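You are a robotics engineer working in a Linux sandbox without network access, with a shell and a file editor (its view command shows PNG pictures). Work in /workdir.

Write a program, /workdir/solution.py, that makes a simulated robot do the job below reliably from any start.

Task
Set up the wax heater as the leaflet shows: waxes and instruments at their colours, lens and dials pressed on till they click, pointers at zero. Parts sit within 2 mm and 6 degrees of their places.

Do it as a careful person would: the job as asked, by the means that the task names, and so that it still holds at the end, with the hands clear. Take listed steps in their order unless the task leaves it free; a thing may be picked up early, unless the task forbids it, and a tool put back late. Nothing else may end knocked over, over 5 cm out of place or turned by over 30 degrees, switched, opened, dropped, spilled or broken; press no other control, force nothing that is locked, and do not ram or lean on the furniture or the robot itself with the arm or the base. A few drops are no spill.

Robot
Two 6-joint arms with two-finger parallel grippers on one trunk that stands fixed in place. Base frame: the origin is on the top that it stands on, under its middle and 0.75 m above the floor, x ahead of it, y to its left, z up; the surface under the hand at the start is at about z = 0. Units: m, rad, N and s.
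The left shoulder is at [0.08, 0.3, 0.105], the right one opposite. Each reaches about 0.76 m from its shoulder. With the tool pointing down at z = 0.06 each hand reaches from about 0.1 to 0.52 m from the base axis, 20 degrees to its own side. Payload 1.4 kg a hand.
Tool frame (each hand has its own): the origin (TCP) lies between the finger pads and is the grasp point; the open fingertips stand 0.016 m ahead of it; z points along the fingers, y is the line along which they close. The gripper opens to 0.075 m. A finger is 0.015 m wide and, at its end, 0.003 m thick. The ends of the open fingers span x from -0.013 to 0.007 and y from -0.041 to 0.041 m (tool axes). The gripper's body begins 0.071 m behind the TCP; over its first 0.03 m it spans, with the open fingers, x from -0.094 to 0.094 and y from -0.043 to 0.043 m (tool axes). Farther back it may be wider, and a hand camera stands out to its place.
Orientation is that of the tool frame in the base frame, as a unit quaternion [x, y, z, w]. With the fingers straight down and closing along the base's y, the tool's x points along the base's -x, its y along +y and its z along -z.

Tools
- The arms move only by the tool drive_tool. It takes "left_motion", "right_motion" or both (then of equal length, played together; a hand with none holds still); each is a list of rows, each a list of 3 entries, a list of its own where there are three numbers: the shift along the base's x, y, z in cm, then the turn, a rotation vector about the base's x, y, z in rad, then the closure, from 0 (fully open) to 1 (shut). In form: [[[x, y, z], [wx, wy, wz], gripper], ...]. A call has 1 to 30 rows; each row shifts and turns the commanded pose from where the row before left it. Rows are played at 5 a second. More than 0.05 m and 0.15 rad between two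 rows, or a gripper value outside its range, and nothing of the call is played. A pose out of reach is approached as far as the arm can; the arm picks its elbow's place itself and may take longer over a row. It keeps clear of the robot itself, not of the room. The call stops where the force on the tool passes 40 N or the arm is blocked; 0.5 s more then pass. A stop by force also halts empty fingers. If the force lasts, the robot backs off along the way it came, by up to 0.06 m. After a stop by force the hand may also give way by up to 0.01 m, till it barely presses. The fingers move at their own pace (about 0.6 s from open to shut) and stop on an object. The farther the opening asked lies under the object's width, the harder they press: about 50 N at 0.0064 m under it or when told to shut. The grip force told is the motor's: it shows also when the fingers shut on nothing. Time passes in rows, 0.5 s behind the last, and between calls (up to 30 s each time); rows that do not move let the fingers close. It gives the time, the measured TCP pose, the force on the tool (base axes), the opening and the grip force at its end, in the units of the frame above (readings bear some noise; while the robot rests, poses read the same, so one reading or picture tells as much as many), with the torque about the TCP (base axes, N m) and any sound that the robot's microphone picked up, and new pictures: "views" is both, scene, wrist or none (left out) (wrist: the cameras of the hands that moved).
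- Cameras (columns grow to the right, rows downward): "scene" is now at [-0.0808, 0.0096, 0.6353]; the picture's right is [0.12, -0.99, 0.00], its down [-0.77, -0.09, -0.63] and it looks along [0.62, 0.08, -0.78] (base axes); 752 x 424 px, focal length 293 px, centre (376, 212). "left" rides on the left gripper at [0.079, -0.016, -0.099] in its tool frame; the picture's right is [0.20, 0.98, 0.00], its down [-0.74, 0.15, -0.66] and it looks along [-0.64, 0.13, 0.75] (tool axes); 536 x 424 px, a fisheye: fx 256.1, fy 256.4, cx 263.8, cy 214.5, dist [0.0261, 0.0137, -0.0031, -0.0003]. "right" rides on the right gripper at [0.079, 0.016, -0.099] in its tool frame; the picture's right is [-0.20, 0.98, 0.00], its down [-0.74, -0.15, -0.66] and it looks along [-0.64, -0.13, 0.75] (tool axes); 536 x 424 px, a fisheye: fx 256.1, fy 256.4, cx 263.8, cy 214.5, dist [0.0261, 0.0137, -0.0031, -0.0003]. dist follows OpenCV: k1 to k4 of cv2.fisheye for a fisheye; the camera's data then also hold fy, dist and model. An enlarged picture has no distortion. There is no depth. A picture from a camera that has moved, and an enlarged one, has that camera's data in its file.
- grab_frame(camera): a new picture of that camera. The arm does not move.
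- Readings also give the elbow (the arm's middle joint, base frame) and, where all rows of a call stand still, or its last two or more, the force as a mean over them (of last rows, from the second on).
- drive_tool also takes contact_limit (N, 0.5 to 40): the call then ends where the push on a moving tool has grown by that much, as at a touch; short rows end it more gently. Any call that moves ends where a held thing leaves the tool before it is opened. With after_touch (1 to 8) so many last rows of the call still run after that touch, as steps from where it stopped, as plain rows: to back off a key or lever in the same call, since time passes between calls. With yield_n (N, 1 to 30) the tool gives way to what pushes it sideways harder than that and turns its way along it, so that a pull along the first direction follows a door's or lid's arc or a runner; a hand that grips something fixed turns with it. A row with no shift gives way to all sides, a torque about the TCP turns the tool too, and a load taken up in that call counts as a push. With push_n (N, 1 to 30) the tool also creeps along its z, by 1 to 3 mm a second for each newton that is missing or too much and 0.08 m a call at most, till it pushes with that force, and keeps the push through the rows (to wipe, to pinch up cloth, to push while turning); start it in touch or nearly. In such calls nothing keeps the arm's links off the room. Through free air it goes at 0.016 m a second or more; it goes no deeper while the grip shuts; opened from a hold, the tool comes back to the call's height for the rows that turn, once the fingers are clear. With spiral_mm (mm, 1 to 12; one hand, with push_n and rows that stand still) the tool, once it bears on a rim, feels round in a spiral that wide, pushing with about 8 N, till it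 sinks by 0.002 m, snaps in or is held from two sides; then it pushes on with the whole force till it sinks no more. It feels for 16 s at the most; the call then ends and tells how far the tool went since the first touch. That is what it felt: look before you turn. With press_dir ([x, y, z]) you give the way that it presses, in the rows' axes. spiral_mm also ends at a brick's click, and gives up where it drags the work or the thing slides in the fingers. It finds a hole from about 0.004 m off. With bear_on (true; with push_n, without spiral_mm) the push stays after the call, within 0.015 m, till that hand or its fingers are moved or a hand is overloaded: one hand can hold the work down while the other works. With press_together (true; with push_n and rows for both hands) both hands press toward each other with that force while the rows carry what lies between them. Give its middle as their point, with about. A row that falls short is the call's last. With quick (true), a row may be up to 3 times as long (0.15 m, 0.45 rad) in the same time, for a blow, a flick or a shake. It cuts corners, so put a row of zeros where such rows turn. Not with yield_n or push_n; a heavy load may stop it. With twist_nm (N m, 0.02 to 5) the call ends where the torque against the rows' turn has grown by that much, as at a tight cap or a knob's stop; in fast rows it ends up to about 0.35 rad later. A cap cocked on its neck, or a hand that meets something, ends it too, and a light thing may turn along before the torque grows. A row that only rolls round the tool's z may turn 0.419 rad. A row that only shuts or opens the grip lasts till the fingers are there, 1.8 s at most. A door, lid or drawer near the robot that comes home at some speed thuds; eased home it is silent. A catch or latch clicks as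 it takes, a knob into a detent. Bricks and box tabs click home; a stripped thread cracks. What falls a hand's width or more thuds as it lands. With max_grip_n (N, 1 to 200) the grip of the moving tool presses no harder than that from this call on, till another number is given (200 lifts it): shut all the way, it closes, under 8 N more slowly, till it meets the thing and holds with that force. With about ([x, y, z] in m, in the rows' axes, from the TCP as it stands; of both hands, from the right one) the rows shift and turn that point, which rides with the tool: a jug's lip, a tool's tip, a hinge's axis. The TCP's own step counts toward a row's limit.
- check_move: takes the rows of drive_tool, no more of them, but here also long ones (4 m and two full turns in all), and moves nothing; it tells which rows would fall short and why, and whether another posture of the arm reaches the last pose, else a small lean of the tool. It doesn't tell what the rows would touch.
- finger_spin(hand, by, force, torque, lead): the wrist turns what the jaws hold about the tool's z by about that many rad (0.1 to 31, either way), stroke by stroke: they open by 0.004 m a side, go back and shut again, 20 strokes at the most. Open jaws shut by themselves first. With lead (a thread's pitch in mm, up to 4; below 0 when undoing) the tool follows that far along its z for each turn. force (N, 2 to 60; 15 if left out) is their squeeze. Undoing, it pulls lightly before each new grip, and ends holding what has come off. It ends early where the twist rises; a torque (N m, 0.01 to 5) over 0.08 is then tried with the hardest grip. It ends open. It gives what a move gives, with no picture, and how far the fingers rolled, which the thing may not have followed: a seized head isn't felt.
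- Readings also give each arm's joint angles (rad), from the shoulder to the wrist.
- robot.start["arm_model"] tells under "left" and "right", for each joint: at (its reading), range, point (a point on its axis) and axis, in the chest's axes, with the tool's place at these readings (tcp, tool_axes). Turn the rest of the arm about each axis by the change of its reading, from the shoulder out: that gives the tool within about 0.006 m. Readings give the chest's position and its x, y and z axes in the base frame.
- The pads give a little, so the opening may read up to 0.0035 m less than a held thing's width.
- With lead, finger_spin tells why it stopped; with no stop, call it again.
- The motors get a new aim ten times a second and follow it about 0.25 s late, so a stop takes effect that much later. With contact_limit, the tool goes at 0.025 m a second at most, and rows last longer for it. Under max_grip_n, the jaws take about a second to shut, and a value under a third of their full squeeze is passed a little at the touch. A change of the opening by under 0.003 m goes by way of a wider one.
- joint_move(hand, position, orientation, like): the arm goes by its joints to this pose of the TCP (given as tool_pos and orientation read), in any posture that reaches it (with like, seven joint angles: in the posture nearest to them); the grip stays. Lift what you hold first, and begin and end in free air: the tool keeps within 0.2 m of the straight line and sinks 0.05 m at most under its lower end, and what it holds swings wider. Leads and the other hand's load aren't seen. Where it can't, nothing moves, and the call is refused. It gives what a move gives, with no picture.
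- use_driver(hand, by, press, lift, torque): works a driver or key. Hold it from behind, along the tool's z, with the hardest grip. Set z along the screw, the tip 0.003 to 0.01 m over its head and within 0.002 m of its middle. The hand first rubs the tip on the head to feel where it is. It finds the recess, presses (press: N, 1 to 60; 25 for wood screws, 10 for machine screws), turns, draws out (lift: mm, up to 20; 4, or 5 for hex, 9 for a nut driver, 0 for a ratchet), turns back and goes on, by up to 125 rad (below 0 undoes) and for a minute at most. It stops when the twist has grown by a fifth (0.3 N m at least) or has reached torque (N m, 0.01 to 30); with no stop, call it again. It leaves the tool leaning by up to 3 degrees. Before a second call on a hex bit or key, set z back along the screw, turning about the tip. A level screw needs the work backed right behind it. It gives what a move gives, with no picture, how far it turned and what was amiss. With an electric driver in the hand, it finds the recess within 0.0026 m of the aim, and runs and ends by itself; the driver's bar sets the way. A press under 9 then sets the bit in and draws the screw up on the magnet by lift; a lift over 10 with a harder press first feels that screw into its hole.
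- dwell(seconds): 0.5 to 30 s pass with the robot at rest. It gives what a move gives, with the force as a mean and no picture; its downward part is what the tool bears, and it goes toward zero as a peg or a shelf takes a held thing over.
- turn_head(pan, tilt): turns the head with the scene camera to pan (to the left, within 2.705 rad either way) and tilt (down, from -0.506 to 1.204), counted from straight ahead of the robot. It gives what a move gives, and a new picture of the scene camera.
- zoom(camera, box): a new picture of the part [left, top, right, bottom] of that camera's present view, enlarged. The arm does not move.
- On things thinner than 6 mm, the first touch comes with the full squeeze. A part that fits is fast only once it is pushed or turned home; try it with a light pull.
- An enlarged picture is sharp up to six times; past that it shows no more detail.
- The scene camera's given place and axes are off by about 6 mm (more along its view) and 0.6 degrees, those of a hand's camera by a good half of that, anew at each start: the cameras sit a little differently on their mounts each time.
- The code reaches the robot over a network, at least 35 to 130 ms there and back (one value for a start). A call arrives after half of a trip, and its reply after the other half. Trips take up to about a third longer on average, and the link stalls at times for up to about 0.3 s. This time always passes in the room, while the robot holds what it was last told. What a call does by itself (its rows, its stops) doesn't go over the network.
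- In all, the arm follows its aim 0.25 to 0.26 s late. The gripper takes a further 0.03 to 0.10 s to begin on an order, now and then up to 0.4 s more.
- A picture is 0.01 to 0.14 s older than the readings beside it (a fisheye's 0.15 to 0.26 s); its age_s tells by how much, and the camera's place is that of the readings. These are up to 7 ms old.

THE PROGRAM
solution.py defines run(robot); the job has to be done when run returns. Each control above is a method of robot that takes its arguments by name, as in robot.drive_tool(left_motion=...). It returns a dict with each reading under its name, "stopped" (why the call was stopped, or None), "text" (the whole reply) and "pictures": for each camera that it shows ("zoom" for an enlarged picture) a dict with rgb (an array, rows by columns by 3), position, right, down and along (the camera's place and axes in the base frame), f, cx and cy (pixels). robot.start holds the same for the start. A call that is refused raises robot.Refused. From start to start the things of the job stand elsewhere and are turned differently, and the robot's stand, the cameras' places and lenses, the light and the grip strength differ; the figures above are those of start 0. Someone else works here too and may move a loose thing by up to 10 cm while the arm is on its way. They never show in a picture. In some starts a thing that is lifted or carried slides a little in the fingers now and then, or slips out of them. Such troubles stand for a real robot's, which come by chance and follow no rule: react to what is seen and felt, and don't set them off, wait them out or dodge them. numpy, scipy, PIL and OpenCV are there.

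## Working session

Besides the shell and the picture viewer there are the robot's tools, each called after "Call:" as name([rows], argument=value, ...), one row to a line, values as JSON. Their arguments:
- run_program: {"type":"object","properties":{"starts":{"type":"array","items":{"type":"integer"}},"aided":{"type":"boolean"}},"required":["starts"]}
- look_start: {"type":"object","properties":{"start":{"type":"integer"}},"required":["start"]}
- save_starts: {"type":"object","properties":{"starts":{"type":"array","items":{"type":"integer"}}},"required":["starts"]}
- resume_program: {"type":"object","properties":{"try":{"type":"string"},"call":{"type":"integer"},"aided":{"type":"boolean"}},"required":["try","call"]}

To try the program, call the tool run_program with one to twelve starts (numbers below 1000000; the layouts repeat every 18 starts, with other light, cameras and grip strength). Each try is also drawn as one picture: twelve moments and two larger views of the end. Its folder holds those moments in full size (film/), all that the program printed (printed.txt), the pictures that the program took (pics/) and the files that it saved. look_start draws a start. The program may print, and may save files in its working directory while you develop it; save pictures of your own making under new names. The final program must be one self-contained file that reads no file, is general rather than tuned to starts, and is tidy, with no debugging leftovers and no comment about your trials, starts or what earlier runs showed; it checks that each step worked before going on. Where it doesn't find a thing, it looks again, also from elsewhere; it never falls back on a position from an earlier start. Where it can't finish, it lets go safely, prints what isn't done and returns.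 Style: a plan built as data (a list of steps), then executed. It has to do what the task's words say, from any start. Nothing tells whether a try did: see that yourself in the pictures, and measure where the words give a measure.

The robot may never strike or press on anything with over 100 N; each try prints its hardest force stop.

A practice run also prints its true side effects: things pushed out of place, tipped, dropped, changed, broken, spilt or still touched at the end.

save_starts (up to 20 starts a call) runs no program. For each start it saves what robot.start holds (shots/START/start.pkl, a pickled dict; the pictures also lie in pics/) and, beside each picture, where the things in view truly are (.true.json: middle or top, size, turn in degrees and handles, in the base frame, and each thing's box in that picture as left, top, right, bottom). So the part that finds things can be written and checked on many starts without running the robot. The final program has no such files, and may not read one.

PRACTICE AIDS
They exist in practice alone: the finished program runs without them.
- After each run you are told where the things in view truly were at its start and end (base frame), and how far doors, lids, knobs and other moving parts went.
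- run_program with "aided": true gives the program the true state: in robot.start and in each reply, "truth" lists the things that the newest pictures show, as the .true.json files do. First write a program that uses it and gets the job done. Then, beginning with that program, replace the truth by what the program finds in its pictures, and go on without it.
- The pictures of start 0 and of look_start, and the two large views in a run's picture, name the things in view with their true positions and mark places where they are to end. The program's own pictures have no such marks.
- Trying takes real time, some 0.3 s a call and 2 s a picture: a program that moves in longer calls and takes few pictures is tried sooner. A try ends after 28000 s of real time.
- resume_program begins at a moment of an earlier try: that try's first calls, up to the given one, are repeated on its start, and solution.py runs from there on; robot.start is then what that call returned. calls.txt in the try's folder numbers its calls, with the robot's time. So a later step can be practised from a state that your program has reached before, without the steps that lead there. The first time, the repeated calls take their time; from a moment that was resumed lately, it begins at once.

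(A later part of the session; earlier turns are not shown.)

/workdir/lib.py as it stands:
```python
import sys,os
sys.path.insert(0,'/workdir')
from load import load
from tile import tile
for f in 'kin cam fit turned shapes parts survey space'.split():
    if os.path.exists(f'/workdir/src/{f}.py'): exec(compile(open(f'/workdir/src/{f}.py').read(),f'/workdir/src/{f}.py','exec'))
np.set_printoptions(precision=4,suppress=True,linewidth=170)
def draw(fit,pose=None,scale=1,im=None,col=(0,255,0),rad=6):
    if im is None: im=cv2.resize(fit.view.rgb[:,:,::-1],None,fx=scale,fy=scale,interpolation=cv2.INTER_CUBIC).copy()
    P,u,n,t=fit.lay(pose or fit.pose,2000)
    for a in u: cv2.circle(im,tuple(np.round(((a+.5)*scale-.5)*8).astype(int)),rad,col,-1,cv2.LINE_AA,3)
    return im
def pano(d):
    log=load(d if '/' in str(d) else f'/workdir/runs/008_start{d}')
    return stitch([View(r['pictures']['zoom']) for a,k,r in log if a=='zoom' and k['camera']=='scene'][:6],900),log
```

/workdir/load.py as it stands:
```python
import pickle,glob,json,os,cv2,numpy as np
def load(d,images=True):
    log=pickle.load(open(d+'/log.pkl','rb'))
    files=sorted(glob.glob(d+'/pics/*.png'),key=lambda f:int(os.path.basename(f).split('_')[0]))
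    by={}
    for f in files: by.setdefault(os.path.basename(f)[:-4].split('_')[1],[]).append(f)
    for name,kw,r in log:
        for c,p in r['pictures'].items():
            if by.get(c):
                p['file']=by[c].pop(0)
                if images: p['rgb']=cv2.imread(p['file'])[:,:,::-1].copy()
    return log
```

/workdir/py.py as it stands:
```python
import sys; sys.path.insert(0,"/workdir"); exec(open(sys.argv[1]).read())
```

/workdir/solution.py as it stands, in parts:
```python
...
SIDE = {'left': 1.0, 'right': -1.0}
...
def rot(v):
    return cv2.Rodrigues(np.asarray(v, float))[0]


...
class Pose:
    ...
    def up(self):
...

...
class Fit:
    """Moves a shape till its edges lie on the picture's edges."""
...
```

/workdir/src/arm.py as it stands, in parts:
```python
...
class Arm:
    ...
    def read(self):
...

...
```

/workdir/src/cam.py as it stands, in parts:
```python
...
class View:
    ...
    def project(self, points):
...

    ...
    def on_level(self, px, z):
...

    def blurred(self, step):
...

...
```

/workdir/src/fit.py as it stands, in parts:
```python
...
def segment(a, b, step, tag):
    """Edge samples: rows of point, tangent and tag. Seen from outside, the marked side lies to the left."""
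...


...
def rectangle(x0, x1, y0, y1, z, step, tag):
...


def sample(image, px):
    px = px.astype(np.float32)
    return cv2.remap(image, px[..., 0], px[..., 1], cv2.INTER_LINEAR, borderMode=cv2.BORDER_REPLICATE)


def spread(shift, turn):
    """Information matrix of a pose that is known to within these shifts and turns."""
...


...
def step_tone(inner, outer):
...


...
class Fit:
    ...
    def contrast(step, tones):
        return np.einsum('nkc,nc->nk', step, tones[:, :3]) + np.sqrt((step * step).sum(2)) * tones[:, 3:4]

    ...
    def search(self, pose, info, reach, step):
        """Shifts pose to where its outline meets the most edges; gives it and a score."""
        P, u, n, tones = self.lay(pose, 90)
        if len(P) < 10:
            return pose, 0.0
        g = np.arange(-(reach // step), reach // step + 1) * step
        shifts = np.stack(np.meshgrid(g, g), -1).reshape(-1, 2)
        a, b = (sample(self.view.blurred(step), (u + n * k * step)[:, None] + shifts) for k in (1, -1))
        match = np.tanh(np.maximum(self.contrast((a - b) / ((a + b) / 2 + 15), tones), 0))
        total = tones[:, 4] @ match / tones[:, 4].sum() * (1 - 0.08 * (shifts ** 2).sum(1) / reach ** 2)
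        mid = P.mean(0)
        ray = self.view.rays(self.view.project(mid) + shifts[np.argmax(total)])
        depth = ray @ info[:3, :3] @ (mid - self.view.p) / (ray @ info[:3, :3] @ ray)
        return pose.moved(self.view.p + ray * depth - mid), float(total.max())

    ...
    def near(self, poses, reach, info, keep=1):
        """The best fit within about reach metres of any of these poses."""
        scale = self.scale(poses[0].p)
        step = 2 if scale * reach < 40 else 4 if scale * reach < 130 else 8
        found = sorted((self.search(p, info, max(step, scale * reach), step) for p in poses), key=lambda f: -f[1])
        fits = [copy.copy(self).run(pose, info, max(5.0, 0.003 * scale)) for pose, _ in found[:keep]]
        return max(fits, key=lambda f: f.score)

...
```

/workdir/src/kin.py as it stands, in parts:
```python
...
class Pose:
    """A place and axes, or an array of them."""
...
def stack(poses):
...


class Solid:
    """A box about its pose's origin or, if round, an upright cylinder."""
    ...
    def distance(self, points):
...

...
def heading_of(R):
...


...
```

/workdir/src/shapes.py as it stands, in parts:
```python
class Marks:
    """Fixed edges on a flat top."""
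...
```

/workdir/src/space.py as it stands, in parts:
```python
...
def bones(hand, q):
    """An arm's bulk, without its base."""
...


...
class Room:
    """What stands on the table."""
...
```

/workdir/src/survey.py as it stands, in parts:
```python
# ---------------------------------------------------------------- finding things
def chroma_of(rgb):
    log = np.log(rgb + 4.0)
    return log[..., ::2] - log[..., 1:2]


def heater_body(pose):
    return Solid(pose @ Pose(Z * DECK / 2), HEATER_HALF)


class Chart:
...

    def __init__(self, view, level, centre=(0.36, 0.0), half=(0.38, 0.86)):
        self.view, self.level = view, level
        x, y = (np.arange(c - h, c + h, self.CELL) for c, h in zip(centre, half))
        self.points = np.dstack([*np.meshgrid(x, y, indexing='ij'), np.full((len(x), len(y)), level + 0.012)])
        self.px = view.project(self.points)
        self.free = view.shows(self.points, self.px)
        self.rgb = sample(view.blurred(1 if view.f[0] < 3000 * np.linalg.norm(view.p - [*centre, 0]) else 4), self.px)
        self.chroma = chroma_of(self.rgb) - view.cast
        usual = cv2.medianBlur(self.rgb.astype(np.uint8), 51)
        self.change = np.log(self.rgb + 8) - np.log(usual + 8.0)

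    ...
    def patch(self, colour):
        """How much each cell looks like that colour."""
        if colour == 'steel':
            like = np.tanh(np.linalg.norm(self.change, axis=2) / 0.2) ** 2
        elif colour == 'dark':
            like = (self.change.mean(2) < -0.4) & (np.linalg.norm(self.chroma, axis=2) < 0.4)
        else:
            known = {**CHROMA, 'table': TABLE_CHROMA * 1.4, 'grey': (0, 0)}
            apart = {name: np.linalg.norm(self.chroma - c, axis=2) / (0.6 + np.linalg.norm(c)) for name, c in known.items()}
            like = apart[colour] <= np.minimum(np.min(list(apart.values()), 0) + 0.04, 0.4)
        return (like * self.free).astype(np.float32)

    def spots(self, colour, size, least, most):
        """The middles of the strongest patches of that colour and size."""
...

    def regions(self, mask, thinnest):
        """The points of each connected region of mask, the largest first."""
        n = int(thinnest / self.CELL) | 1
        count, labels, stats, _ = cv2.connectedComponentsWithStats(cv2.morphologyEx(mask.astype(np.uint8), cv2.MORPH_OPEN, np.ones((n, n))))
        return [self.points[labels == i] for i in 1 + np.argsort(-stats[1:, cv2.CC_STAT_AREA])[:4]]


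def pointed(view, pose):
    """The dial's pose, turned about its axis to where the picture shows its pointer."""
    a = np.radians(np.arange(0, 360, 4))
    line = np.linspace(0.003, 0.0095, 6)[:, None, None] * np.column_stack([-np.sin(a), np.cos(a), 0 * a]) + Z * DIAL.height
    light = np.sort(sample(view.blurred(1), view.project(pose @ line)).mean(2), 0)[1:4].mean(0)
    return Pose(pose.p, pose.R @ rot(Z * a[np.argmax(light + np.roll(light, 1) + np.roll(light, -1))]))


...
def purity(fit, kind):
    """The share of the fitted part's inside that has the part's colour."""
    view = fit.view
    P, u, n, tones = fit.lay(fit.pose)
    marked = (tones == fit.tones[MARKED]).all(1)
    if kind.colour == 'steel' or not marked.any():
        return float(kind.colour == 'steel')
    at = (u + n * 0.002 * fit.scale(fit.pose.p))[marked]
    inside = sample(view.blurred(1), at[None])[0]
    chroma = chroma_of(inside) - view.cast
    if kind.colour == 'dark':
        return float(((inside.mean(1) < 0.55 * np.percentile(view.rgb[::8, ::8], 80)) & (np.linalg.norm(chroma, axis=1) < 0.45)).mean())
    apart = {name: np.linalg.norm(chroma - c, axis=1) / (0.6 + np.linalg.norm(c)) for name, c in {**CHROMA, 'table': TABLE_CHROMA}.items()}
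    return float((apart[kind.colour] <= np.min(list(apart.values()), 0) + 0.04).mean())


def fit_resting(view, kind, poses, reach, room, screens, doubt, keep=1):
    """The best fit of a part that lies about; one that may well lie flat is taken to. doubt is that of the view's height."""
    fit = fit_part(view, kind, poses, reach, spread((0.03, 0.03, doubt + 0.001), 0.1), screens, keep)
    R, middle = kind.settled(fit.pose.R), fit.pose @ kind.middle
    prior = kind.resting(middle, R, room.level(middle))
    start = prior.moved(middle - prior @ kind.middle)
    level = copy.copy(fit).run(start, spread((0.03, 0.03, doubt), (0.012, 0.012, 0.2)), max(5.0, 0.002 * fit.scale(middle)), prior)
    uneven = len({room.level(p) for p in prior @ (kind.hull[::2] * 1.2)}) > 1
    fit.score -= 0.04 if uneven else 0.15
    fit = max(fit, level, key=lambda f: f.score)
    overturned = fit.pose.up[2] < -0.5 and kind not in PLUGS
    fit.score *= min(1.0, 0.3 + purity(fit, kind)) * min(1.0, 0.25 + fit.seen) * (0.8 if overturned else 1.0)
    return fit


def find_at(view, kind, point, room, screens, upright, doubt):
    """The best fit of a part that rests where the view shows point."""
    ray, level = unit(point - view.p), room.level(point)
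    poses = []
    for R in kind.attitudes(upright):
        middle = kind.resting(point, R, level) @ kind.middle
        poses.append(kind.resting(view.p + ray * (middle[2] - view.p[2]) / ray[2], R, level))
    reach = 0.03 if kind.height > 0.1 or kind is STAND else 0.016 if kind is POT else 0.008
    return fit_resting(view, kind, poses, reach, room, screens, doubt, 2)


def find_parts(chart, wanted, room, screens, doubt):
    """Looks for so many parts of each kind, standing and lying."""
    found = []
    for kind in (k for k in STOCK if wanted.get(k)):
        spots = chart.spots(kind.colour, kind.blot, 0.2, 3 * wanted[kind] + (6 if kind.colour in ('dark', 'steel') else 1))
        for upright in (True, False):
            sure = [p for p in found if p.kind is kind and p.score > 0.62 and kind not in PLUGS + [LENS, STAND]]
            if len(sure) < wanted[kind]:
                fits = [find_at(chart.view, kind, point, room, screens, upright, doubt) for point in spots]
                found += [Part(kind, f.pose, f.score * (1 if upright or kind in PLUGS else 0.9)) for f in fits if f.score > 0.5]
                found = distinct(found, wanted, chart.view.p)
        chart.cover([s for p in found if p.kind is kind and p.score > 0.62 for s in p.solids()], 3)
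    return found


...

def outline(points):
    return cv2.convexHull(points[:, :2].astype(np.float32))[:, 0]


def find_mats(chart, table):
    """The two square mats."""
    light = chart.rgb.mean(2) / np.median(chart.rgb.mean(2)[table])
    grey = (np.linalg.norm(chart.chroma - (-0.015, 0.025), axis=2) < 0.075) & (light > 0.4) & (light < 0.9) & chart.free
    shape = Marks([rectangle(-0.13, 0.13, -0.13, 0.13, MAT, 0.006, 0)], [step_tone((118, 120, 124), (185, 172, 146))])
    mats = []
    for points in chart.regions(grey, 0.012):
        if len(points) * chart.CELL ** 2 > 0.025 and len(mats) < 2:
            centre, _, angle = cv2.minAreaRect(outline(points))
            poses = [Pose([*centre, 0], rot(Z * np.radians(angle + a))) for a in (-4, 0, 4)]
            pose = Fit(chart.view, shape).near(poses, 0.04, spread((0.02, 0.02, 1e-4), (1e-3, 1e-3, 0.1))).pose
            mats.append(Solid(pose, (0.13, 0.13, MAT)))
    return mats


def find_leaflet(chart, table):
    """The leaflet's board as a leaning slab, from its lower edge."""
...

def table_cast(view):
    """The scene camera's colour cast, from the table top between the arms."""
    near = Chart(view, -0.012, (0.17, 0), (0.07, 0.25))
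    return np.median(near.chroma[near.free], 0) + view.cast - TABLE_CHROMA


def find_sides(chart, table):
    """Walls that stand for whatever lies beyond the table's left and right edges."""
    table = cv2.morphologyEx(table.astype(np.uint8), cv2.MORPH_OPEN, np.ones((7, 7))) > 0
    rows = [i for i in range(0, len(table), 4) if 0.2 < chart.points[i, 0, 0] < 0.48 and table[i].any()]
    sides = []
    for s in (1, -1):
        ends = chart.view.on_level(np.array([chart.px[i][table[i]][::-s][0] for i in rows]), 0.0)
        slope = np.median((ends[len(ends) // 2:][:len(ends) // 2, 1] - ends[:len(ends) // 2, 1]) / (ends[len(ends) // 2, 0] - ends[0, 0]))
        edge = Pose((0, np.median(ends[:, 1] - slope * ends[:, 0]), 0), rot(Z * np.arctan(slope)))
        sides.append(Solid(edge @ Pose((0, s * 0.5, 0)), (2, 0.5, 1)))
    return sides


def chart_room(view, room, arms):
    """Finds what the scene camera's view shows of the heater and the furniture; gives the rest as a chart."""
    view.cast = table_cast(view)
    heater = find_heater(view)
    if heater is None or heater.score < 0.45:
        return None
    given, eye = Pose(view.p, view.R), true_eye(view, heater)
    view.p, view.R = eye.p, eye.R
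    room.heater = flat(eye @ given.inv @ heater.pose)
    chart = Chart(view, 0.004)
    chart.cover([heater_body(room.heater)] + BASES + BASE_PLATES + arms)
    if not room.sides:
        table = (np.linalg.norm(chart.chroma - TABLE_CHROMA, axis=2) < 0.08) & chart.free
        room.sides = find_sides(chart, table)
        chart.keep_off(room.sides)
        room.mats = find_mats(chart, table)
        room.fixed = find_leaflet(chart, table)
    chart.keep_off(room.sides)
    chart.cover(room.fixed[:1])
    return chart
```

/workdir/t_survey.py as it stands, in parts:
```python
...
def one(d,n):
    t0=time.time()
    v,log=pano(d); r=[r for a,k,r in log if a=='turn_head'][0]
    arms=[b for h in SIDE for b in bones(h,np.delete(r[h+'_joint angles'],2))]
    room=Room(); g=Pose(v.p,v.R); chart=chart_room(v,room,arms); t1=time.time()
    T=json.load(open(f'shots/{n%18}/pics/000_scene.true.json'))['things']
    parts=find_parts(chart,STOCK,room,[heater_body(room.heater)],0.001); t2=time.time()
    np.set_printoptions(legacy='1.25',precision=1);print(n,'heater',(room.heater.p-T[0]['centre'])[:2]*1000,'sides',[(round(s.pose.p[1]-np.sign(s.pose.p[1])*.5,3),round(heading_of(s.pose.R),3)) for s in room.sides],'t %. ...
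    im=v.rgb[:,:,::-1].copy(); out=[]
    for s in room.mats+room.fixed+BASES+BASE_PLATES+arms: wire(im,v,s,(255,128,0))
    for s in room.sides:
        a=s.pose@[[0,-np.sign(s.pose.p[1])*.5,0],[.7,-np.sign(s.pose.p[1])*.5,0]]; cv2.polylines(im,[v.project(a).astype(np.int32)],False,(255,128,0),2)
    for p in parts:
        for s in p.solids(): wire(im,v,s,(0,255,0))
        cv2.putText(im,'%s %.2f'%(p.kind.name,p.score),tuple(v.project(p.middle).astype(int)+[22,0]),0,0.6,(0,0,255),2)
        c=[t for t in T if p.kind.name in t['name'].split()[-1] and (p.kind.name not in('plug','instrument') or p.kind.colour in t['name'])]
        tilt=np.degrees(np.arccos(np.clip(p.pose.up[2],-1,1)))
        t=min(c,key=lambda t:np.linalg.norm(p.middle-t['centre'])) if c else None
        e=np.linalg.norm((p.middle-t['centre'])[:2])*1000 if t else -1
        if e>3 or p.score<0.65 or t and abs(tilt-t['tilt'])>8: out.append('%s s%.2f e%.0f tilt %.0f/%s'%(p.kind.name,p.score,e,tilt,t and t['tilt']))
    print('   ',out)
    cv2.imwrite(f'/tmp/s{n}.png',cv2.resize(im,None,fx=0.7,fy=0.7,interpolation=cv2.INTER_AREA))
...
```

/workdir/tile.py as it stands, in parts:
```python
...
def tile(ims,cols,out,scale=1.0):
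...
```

View /tmp/t.png

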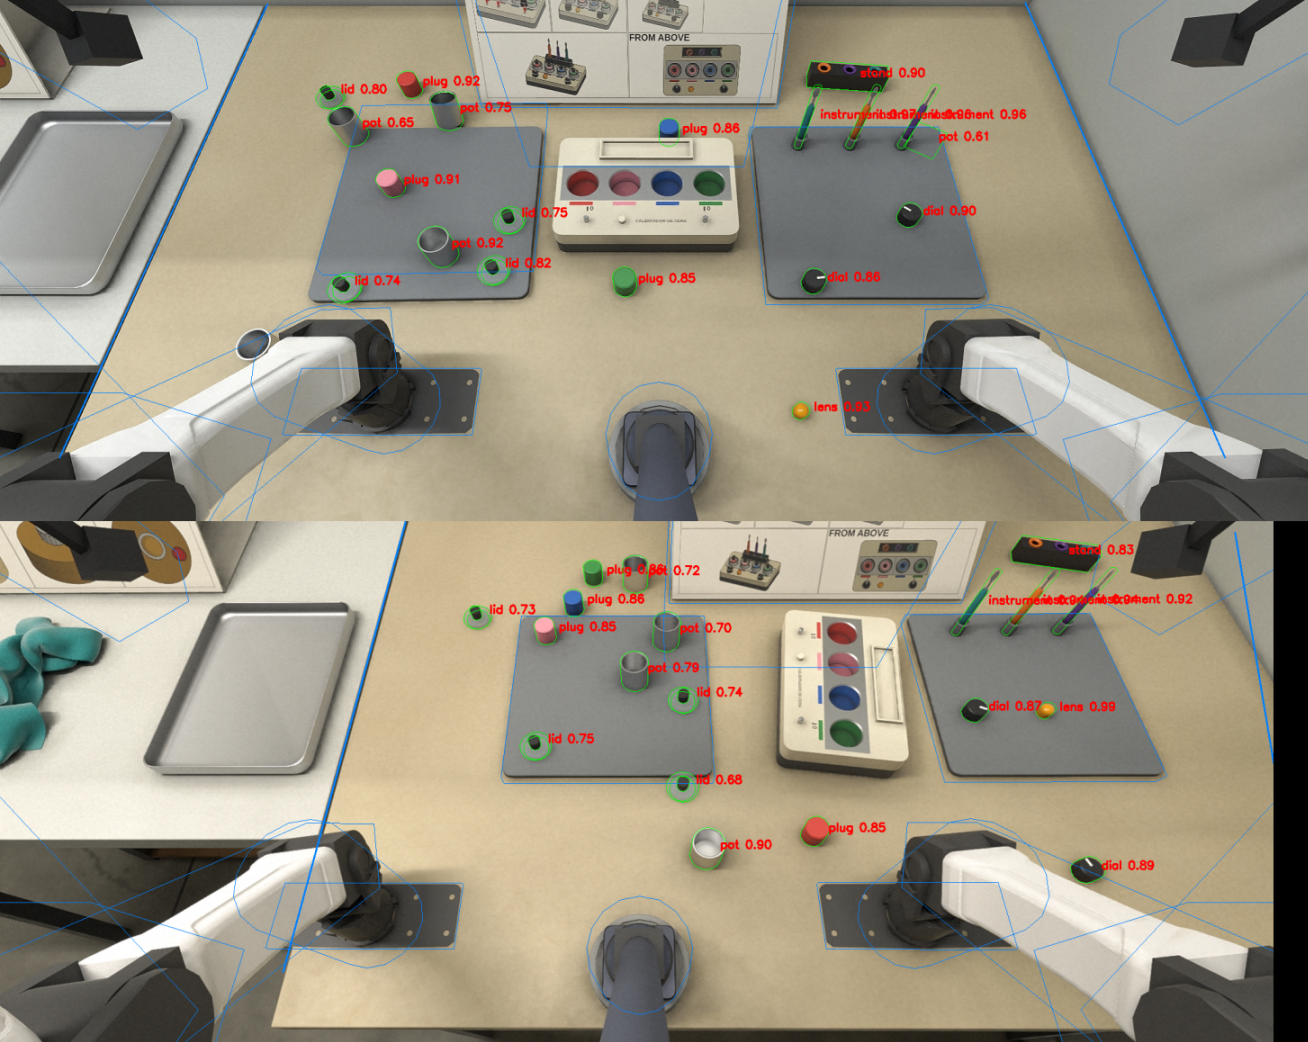

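```bash
cd /workdir; python3 - <<'E'
s=open('src/survey.py').read()
a=s.index('def find_sides('); b=s.index('def chart_room(')
s=s[:a]+'''def find_sides(chart, table):
    """Blocks that stand for the next table on the left and for the wall on the right."""
    table = cv2.morphologyEx(table.astype(np.uint8), cv2.MORPH_OPEN, np.ones((7, 7))) > 0
    rows = [i for i in range(0, len(table), 4) if table[i].any()]
    sides = []
    for s, height in ((1, 0.05), (-1, 1.0)):
        ends = chart.view.on_level(np.array([chart.px[i][table[i]][::-s][0] for i in rows]), 0.0)
        sides.append(Solid(Pose(Y * s * (np.percentile(s * ends[:, 1], 80) + 0.5)), (2, 0.5, height)))
    return sides


'''+s[b:]
s=s.replace('''            centre, _, angle = cv2.minAreaRect(outline(points))
            poses = [Pose([*centre, 0], rot(Z * np.radians(angle + a))) for a in (-4, 0, 4)]
            pose = Fit(chart.view, shape).near(poses, 0.04, spread((0.02, 0.02, 1e-4), (1e-3, 1e-3, 0.1))).pose
''','''            poses = [Pose(R @ [densest(points @ R[:, 0], 0.26), densest(points @ R[:, 1], 0.26), 0], R)
                     for R in (rot(Z * a) for a in np.radians(np.arange(-45, 45, 3)))]
            pose = max(poses, key=lambda pose: (np.abs(pose.inv @ points)[:, :2].max(1) < 0.13).sum())
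            pose = Fit(chart.view, shape).near([pose], 0.012, spread((0.02, 0.02, 1e-4), (1e-3, 1e-3, 0.1))).pose
''')
a=s.index('def outline('); b=s.index('def find_mats(')
s=s[:a]+'''def densest(values, width):
    """The middle of the stretch of this width that holds the most values."""
    values = np.sort(values)
    ends = np.searchsorted(values, values + width)
    first = np.argmax(ends - np.arange(len(values)))
    return (values[first] + values[ends[first] - 1]) / 2


'''+s[b:]
s=s.replace("f.score * (1 if upright or kind in PLUGS else 0.9)","f.score")
s=s.replace('''    overturned = fit.pose.up[2] < -0.5 and kind not in PLUGS
''','''    overturned = fit.pose.up[2] < (0.5 if kind in (POT, LID) else -0.5) and kind not in PLUGS
''').replace("(0.8 if overturned else 1.0)","(0.75 if overturned else 1.0)")
s=s.replace("p.score > 0.62","p.score > SURE").replace("def chroma_of(","SURE = 0.6\n\n\ndef chroma_of(")
s=s.replace("half=(0.38, 0.86)","half=(0.38, 0.9)")
open('src/survey.py','w').write(s)
E
python3 -m cProfile -s tottime t_survey.py 0 | head -28 | cut -c1-150
```

```text
0 heater [-0.4  0.2] sides [(0.673, 0.0), (-0.544, 0.0)] t 2.9 18.0 missing [('plug', 'green', 1), ('lid', 'dark', 1)]
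    ['pot s0.65 e1 tilt 4/0', 'lid s0.64 e2 tilt 1/0']
         3251908 function calls (3237200 primitive calls) in 21.571 seconds

   Ordered by: internal time

   ncalls  tottime  percall  cumtime  percall filename:lineno(function)
   114895    4.305    0.000    4.305    0.000 {method 'reduce' of 'numpy.ufunc' objects}
     5586    2.707    0.000    5.212    0.001 fit.py:127(<genexpr>)
     6944    2.270    0.000    2.270    0.000 {remap}
     1862    1.349    0.001   12.034    0.006 fit.py:120(search)
     2897    0.615    0.000    0.615    0.000 {built-in method numpy._core._multiarray_umath.c_einsum}
       20    0.554    0.028    2.340    0.117 survey.py:42(patch)
    26814    0.507    0.000    1.620    0.000 _linalg.py:2623(norm)
     1675    0.492    0.000    0.796    0.000 turned.py:25(hides)
      345    0.487    0.001    3.720    0.011 fit.py:85(run)
        1    0.487    0.487    0.632    0.632 cam.py:76(stitch)
     1675    0.447    0.000    2.702    0.002 turned.py:42(edges)
    24624    0.396    0.000    0.396    0.000 {method 'astype' of 'numpy.ndarray' objects}
     2897    0.352    0.000    3.121    0.001 fit.py:74(contrast)
    33249    0.295    0.000    0.593    0.000 turned.py:43(spun)
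    50167    0.292    0.000    0.402    0.000 _shape_base_impl.py:628(column_stack)
     6590    0.285    0.000    0.285    0.000 {Rodrigues}
    63656    0.228    0.000    0.228    0.000 kin.py:73(<genexpr>)
    15914    0.220    0.000    0.561    0.000 kin.py:72(distance)
       24    0.219    0.009    0.219    0.009 {imread}
       42    0.219    0.005    0.219    0.005 {GaussianBlur}
     3009    0.200    0.000    3.677    0.001 fit.py:59(lay)
```

```bash
cd /workdir; python3 - <<'E'
s=open('src/fit.py').read()
s=s.replace('''    px = px.astype(np.float32)
    return cv2.remap(image, px[..., 0], px[..., 1], cv2.INTER_LINEAR, borderMode=cv2.BORDER_REPLICATE)''','''    return cv2.remap(image, px.astype(np.float32), None, cv2.INTER_LINEAR, borderMode=cv2.BORDER_REPLICATE)''')
s=s.replace("return np.einsum('nkc,nc->nk', step, tones[:, :3]) + np.sqrt((step * step).sum(2)) * tones[:, 3:4]","return (step @ tones[:, :3, None])[..., 0] + np.sqrt((step * step) @ np.ones(3, np.float32)) * tones[:, 3:4]")
s=s.replace('''        shifts = np.stack(np.meshgrid(g, g), -1).reshape(-1, 2)
        a, b = (sample(self.view.blurred(step), (u + n * k * step)[:, None] + shifts) for k in (1, -1))
''','''        shifts = np.array([(x, y) for x in g for y in g if x * x + y * y <= 1.3 * reach ** 2], np.float32)
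        grid = np.tile((u + n * step).astype(np.float32), len(shifts)) + shifts.ravel()
        across = np.tile((n * 2 * step).astype(np.float32), len(shifts))
        a, b = (sample(self.view.blurred(step), at.reshape(len(u), -1, 2)) for at in (grid, grid - across))
''')
s=s.replace("step = 2 if scale * reach < 40 else 4 if scale * reach < 130 else 8","step = 2 if scale * reach < 26 else 4 if scale * reach < 100 else 8")
s=s.replace("max(5.0, 0.003 * scale))","max(1.5 * step + 2, 0.003 * scale))")
open('src/fit.py','w').write(s)
s=open('src/survey.py').read()
s=s.replace('''            known = {**CHROMA, 'table': TABLE_CHROMA * 1.4, 'grey': (0, 0)}
            apart = {name: np.linalg.norm(self.chroma - c, axis=2) / (0.6 + np.linalg.norm(c)) for name, c in known.items()}
            like = apart[colour] <= np.minimum(np.min(list(apart.values()), 0) + 0.04, 0.4)
''','''            like = has_colour(self.chroma, colour)
''')
s=s.replace('''    apart = {name: np.linalg.norm(chroma - c, axis=1) / (0.6 + np.linalg.norm(c)) for name, c in {**CHROMA, 'table': TABLE_CHROMA}.items()}
    return float((apart[kind.colour] <= np.min(list(apart.values()), 0) + 0.04).mean())''','''    return float(has_colour(chroma, kind.colour, 0.6).mean())''')
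s=s.replace('''def heater_body(''','''def has_colour(chroma, colour, most=0.4):
    """Where no other known colour is clearly nearer than this one."""
    def apart(c, values):
        return np.hypot(values[..., 0] - c[0], values[..., 1] - c[1]) / (0.6 + np.hypot(*c))

    own = apart(CHROMA[colour], chroma)
    like = own < most
    like[like] = own[like] <= np.min([apart(c, chroma[like]) for c in (*CHROMA.values(), TABLE_CHROMA * 1.4, (0, 0))], 0) + 0.04
    return like


def heater_body(''')
open('src/survey.py','w').write(s)
E
export OMP_NUM_THREADS=1; python3 t_survey.py 0 1 2 3 4 > /tmp/o1 & python3 t_survey.py 5 6 7 8 > /tmp/o2; wait; cat /tmp/o1 /tmp/o2
```

```text
0 heater [-0.4  0.2] sides [(0.673, 0.0), (-0.544, 0.0)] t 2.1 8.1 missing [('plug', 'green', 1), ('lid', 'dark', 1)]
    ['pot s0.72 e3 tilt 2/0', 'pot s0.65 e1 tilt 4/0', 'lid s0.64 e2 tilt 1/0']
1 heater [-0.9  0.4] sides [(0.476, 0.0), (-0.741, 0.0)] t 1.4 7.4 missing [('lens', 'amber', 1)]
    ['instrument s0.94 e3 tilt 0/0', 'lid s0.70 e3 tilt 16/0', 'lid s0.67 e3 tilt 22/22']
2 heater [0.3 0.2] sides [(0.474, 0.0), (-0.745, 0.0)] t 1.3 6.9 missing []
    ['lid s0.65 e0 tilt 1/0']
3 heater [ 0.4 -0.5] sides [(0.624, 0.0), (-0.593, 0.0)] t 1.4 10.0 missing [('pot', 'steel', 1)]
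    ['dial s0.76 e155 tilt 26/0', 'lid s0.68 e216 tilt 1/0', 'pot s0.65 e1 tilt 3/0', 'lid s0.56 e5 tilt 4/0']
4 heater [ 0.3 -0. ] sides [(0.628, 0.0), (-0.591, 0.0)] t 1.7 8.3 missing [('pot', 'steel', 1)]
    ['lid s0.74 e175 tilt 1/0', 'pot s0.65 e0 tilt 3/0']
5 heater [ 0.  -0.4] sides [(0.478, 0.0), (-0.744, 0.0)] t 2.0 8.5 missing []
    ['lid s0.70 e4 tilt 26/26', 'lid s0.64 e0 tilt 0/0', 'pot s0.52 e51 tilt 90/0']
6 heater [-0.4  0.6] sides [(0.376, 0.0), (-0.842, 0.0)] t 1.4 7.2 missing []
    ['lid s0.64 e0 tilt 1/0']
7 heater [-1.4  1.1] sides [(0.376, 0.0), (-0.839, 0.0)] t 1.5 7.0 missing []
    ['plug s0.86 e2 tilt 90/0']
8 heater [-0.4  0.8] sides [(0.378, 0.0), (-0.842, 0.0)] t 1.4 8.0 missing [('dial', 'dark', 1)]
    []
```

```bash
cd /workdir; cat > /tmp/a.py <<'E'
from lib import *
ims=[]
for n,kind,p in ((0,LID,(0.538,0.358,0.012)),(5,POT,(0.103,0.114,0.019))):
    v,log=pano(n); r=[r for a,k,r in log if a=='turn_head'][0]
    arms=[b for h in SIDE for b in bones(h,np.delete(r[h+'_joint angles'],2))]
    room=Room(); chart=chart_room(v,room,arms)
    sp=chart.spots(kind.colour,kind.blot,0.2,60); d=[np.linalg.norm(s[:2]-p[:2]) for s in sp]; i=np.argmin(d); print(len(sp),i,d[i])
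    f=find_at(v,kind,sp[i],room,[],True,0.001); print(f.score,f.pose.p,purity(f,kind),f.seen)
    c=(v.project(np.array(p))*5).astype(int); ims.append(draw(f,scale=5,rad=10)[c[1]-200:c[1]+200,c[0]-200:c[0]+200])
    pt=(chart.patch(kind.colour)*255).astype(np.uint8)[::-1,::-1]; ims.append(cv2.resize(cv2.cvtColor(pt[:,150:750],cv2.COLOR_GRAY2BGR),(630,400)))
cv2.imwrite('/tmp/u.png',np.vstack([np.hstack(ims[:2]),np.hstack(ims[2:])]))
E
python3 py.py /tmp/a.py; python3 - <<'E'
import cv2,numpy as np
a=cv2.imread('/tmp/u.png'); b=cv2.imread('/tmp/s8.png'); b=cv2.resize(b,(1030,int(b.shape[0]*1030/b.shape[1]))); cv2.imwrite('/tmp/t.png',np.vstack([a,b]))
E
```

```text
60 27 0.0780256368125258
0.05820576389060844 [ 0.5427  0.4398 -0.0001] 0.18333333333333332 1.0
60 4 0.013892443989449013
0.3186369053783776 [0.0967 0.1052 0.0001] 1.0 1.0
```

View /tmp/t.png

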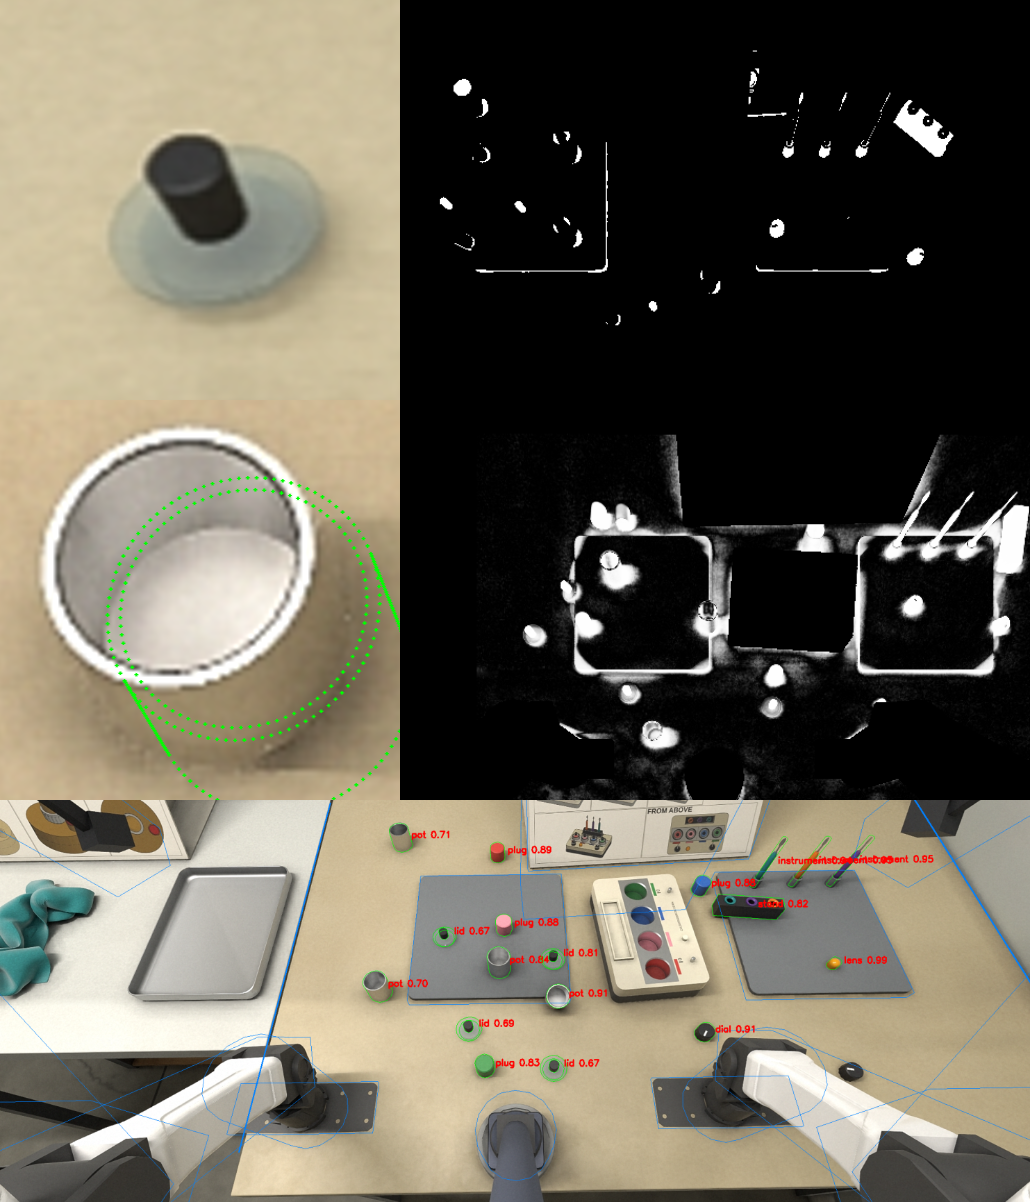

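```bash
cd /workdir; python3 - <<'E'
s=open('src/fit.py').read()
s=s.replace("step = 2 if scale * reach < 26 else 4 if scale * reach < 100 else 8","coarse = scale * max(0.0015, reach / 16)\n        step = 2 if coarse < 3 else 4 if coarse < 7 else 8")
open('src/fit.py','w').write(s)
s=open('src/survey.py').read()
s=s.replace("0.016 if kind is POT","0.024 if kind is POT")
open('src/survey.py','w').write(s)
E
cat > /tmp/a.py <<'E'
from lib import *
ims=[]
for n in range(9):
    v,log=pano(n); r=[r for a,k,r in log if a=='turn_head'][0]
    arms=[b for h in SIDE for b in bones(h,np.delete(r[h+'_joint angles'],2))]
    room=Room(); chart=chart_room(v,room,arms)
    b=room.fixed[0].pose@Pose((-0.006,0,-0.15)); print(n,b.p,heading_of(b.R),room.heater.p,[(m.pose.p[:2],round(heading_of(m.pose.R),3)) for m in room.mats])
    if n==0: cv2.imwrite('/tmp/t.png',(chart.rgb[...,::-1]*(0.5+0.5*chart.free[...,None])).astype(np.uint8)[::-1,::-1])
E
python3 py.py /tmp/a.py
```

```text
0 [ 0.524   0.1507 -0.    ] 0.056846262509204076 [0.3676 0.0682 0.    ] [(array([0.3574, 0.3378]), np.float64(-0.0)), (array([ 0.3579, -0.2094]), np.float64(0.0))]
1 [ 0.522  -0.1212 -0.    ] 0.04770288990635325 [ 0.3701 -0.1396  0.    ] [(array([0.3573, 0.1372]), np.float64(0.0)), (array([ 0.3568, -0.4072]), np.float64(0.0))]
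2 [ 0.5159 -0.1554 -0.    ] -0.02016065773212991 [ 0.3333 -0.1418  0.    ] [(array([0.3565, 0.1406]), np.float64(0.018)), (array([ 0.3579, -0.4084]), np.float64(-0.0))]
3 [ 0.527   0.0337 -0.    ] 0.007289734132352947 [0.3854 0.0075 0.    ] [(array([0.3573, 0.2882]), np.float64(-0.001)), (array([ 0.3356, -0.2543]), np.float64(-0.013))]
4 [ 0.4887  0.0411 -0.    ] -0.004448274496126895 [0.3153 0.015  0.    ] [(array([ 0.3078, -0.2587]), np.float64(0.001)), (array([0.3064, 0.2861]), np.float64(0.019))]
5 [ 0.5295 -0.1538 -0.    ] 0.01867092915849391 [ 0.35   -0.1424  0.    ] [(array([0.3577, 0.1393]), np.float64(-0.001)), (array([ 0.3574, -0.4077]), np.float64(0.0))]
6 [ 0.5306 -0.2291 -0.    ] -0.04581568849907564 [ 0.4016 -0.2223  0.    ] [(array([0.3574, 0.0395]), np.float64(-0.001)), (array([ 0.3376, -0.5426]), np.float64(0.119))]
7 [ 0.5247 -0.2568  0.    ] -0.006671717336215184 [ 0.3426 -0.2529  0.    ] [(array([ 0.3575, -0.5073]), np.float64(-0.0)), (array([0.3568, 0.0388]), np.float64(-0.002))]
8 [ 0.5226 -0.243  -0.    ] 0.05479964641072216 [ 0.3336 -0.2182  0.    ] [(array([0.3573, 0.0394]), np.float64(-0.002)), (array([ 0.3574, -0.5065]), np.float64(-0.0))]
```

View /tmp/t.png

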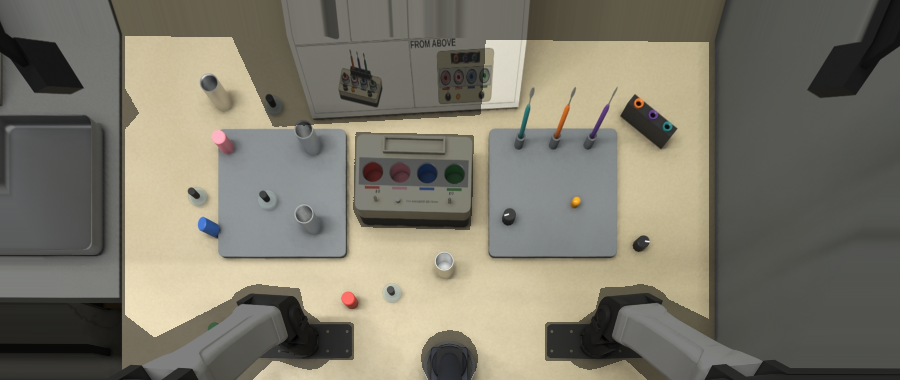

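```bash
cd /workdir; python3 - <<'E'
s=open('src/survey.py').read()
a=s.index('    def regions('); b=s.index('def pointed(')
s=s[:a]+'''    def block(self, mask, half, border):
        """The pose of the rectangle that mask fills best while leaving a border around it empty."""
        best, size = (-1, None), mask.shape[::-1]
        inner, outer = ((2 * np.round(np.add(half, b)[::-1] / self.CELL) + 1).astype(int) for b in (0, border))
        for angle in range(-12, 13, 2):
            M = cv2.getRotationMatrix2D((size[0] / 2, size[1] / 2), -angle, 1)
            turned = cv2.warpAffine(mask.astype(np.float32), M, size)
            full, all_round = (cv2.boxFilter(turned, -1, tuple(k), normalize=False, borderType=cv2.BORDER_CONSTANT) for k in (inner, outer))
            _, score, _, at = cv2.minMaxLoc(1.6 * full - 0.6 * all_round)
            j, i = cv2.invertAffineTransform(M) @ [*at, 1]
            best = max(best, (score, Pose(self.points[0, 0] * [1, 1, 0] + np.array([i, j, 0]) * self.CELL, rot(Z * np.radians(angle)))), key=lambda b: b[0])
        return best[1]


'''+s[b:]
a=s.index('def densest('); b=s.index('def table_cast(')
s=s[:a]+'''def find_furniture(chart, table):
    """The two square mats, and the leaflet as a leaning board with its prop."""
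    light = chart.rgb.mean(2) / np.median(chart.rgb.mean(2)[table])
    neutral = (np.linalg.norm(chart.chroma - (-0.015, 0.03), axis=2) < 0.11) & chart.free
    on_table = spread((0.02, 0.02, 1e-4), (1e-3, 1e-3, 0.05))
    square = Marks([rectangle(-0.13, 0.13, -0.13, 0.13, MAT, 0.006, 0)], [step_tone((118, 120, 124), (185, 172, 146))])
    grey, mats = neutral & (light > 0.4) & (light < 0.92), []
    for _ in range(2):
        pose = Fit(chart.view, square).near([chart.block(grey, (0.13, 0.13), 0.02)], 0.012, on_table).pose
        mats.append(Solid(pose, (0.13, 0.13, MAT)))
        neutral &= mats[-1].distance(chart.points) > 0.015
        grey &= neutral
    edge = Marks([segment((0, 0.21, 0.001), (0, -0.21, 0.001), 0.005, 0), segment((0, -0.21, 0), (0.035, -0.21, 0.1), 0.004, 0),
                  segment((0.035, 0.21, 0.1), (0, 0.21, 0), 0.004, 0)], [[-2, 0, 6, 0, 1]])
    pose = chart.block(neutral & (chart.points[..., 0] > 0.42), (0.06, 0.215), 0.03)
    poses = [pose @ Pose((x, 0, 0), rot(Z * a)) for x in (-0.06, -0.1) for a in np.radians((-3, -1.5, 0, 1.5, 3))]
    pose = Fit(chart.view, edge).near(poses, 0.03, on_table, 2).pose
    board = pose @ Pose(Z * 0, rot(Y * 0.33)) @ Pose((0.006, 0, 0.15))
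    return mats, [Solid(board, (0.008, 0.213, 0.155)), Solid(pose @ Pose((0.16, 0, 0)), (0.06, 0.21, 0.28))]


'''+s[b:]
s=s.replace('''        room.mats = find_mats(chart, table)
        room.fixed = find_leaflet(chart, table)
''','''        room.mats, room.fixed = find_furniture(chart, table)
''')
open('src/survey.py','w').write(s)
E
sed -i 's/    if n==0: cv2.imwrite.*/    ims.append((chart.rgb[...,::-1]*(0.5+0.5*chart.free[...,None])).astype(np.uint8)[::-1,::-1][:150,200:800])\ncv2.imwrite("\/tmp\/t.png",np.vstack([np.hstack(ims[i:i+2]) for i in (0,2,4,6)]))/; s/round(heading_of(m.pose.R),3)/float(round(heading_of(m.pose.R),3))/' /tmp/a.py; python3 py.py /tmp/a.py
```

```text
0 [ 0.5282  0.0697 -0.    ] 0.05585773503128358 [0.3676 0.0682 0.    ] [(array([0.3574, 0.3378]), -0.0), (array([ 0.3579, -0.2094]), 0.0)]
1 [ 0.5219 -0.1212 -0.    ] 0.04768180362171463 [ 0.3701 -0.1396  0.    ] [(array([0.3573, 0.1372]), 0.0), (array([ 0.3568, -0.4072]), 0.0)]
2 [ 0.5159 -0.1554 -0.    ] -0.020272366567877623 [ 0.3333 -0.1418  0.    ] [(array([0.3565, 0.1409]), 0.019), (array([ 0.3579, -0.4084]), -0.0)]
3 [ 0.527   0.0337 -0.    ] 0.0073015612992588805 [0.3854 0.0075 0.    ] [(array([0.3573, 0.2882]), -0.001), (array([ 0.3356, -0.2543]), -0.013)]
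4 [ 0.4887  0.0412 -0.    ] -0.004453324656340343 [0.3153 0.015  0.    ] [(array([ 0.3078, -0.2587]), 0.001), (array([0.3064, 0.2861]), 0.019)]
5 [ 0.5295 -0.1538 -0.    ] 0.018606640165211068 [ 0.35   -0.1424  0.    ] [(array([0.3577, 0.1393]), -0.001), (array([ 0.3574, -0.4077]), 0.0)]
6 [ 0.5306 -0.2291 -0.    ] -0.04580754397725218 [ 0.4016 -0.2223  0.    ] [(array([0.3574, 0.0394]), -0.001), (array([ 0.3376, -0.5426]), 0.119)]
7 [ 0.5246 -0.2567  0.    ] -0.006490458916244322 [ 0.3426 -0.2529  0.    ] [(array([ 0.3575, -0.5073]), -0.0), (array([0.3568, 0.0387]), -0.002)]
8 [ 0.5226 -0.2429 -0.    ] 0.05485671639881636 [ 0.3336 -0.2182  0.    ] [(array([0.3573, 0.0395]), -0.002), (array([ 0.3574, -0.5065]), -0.0)]
```

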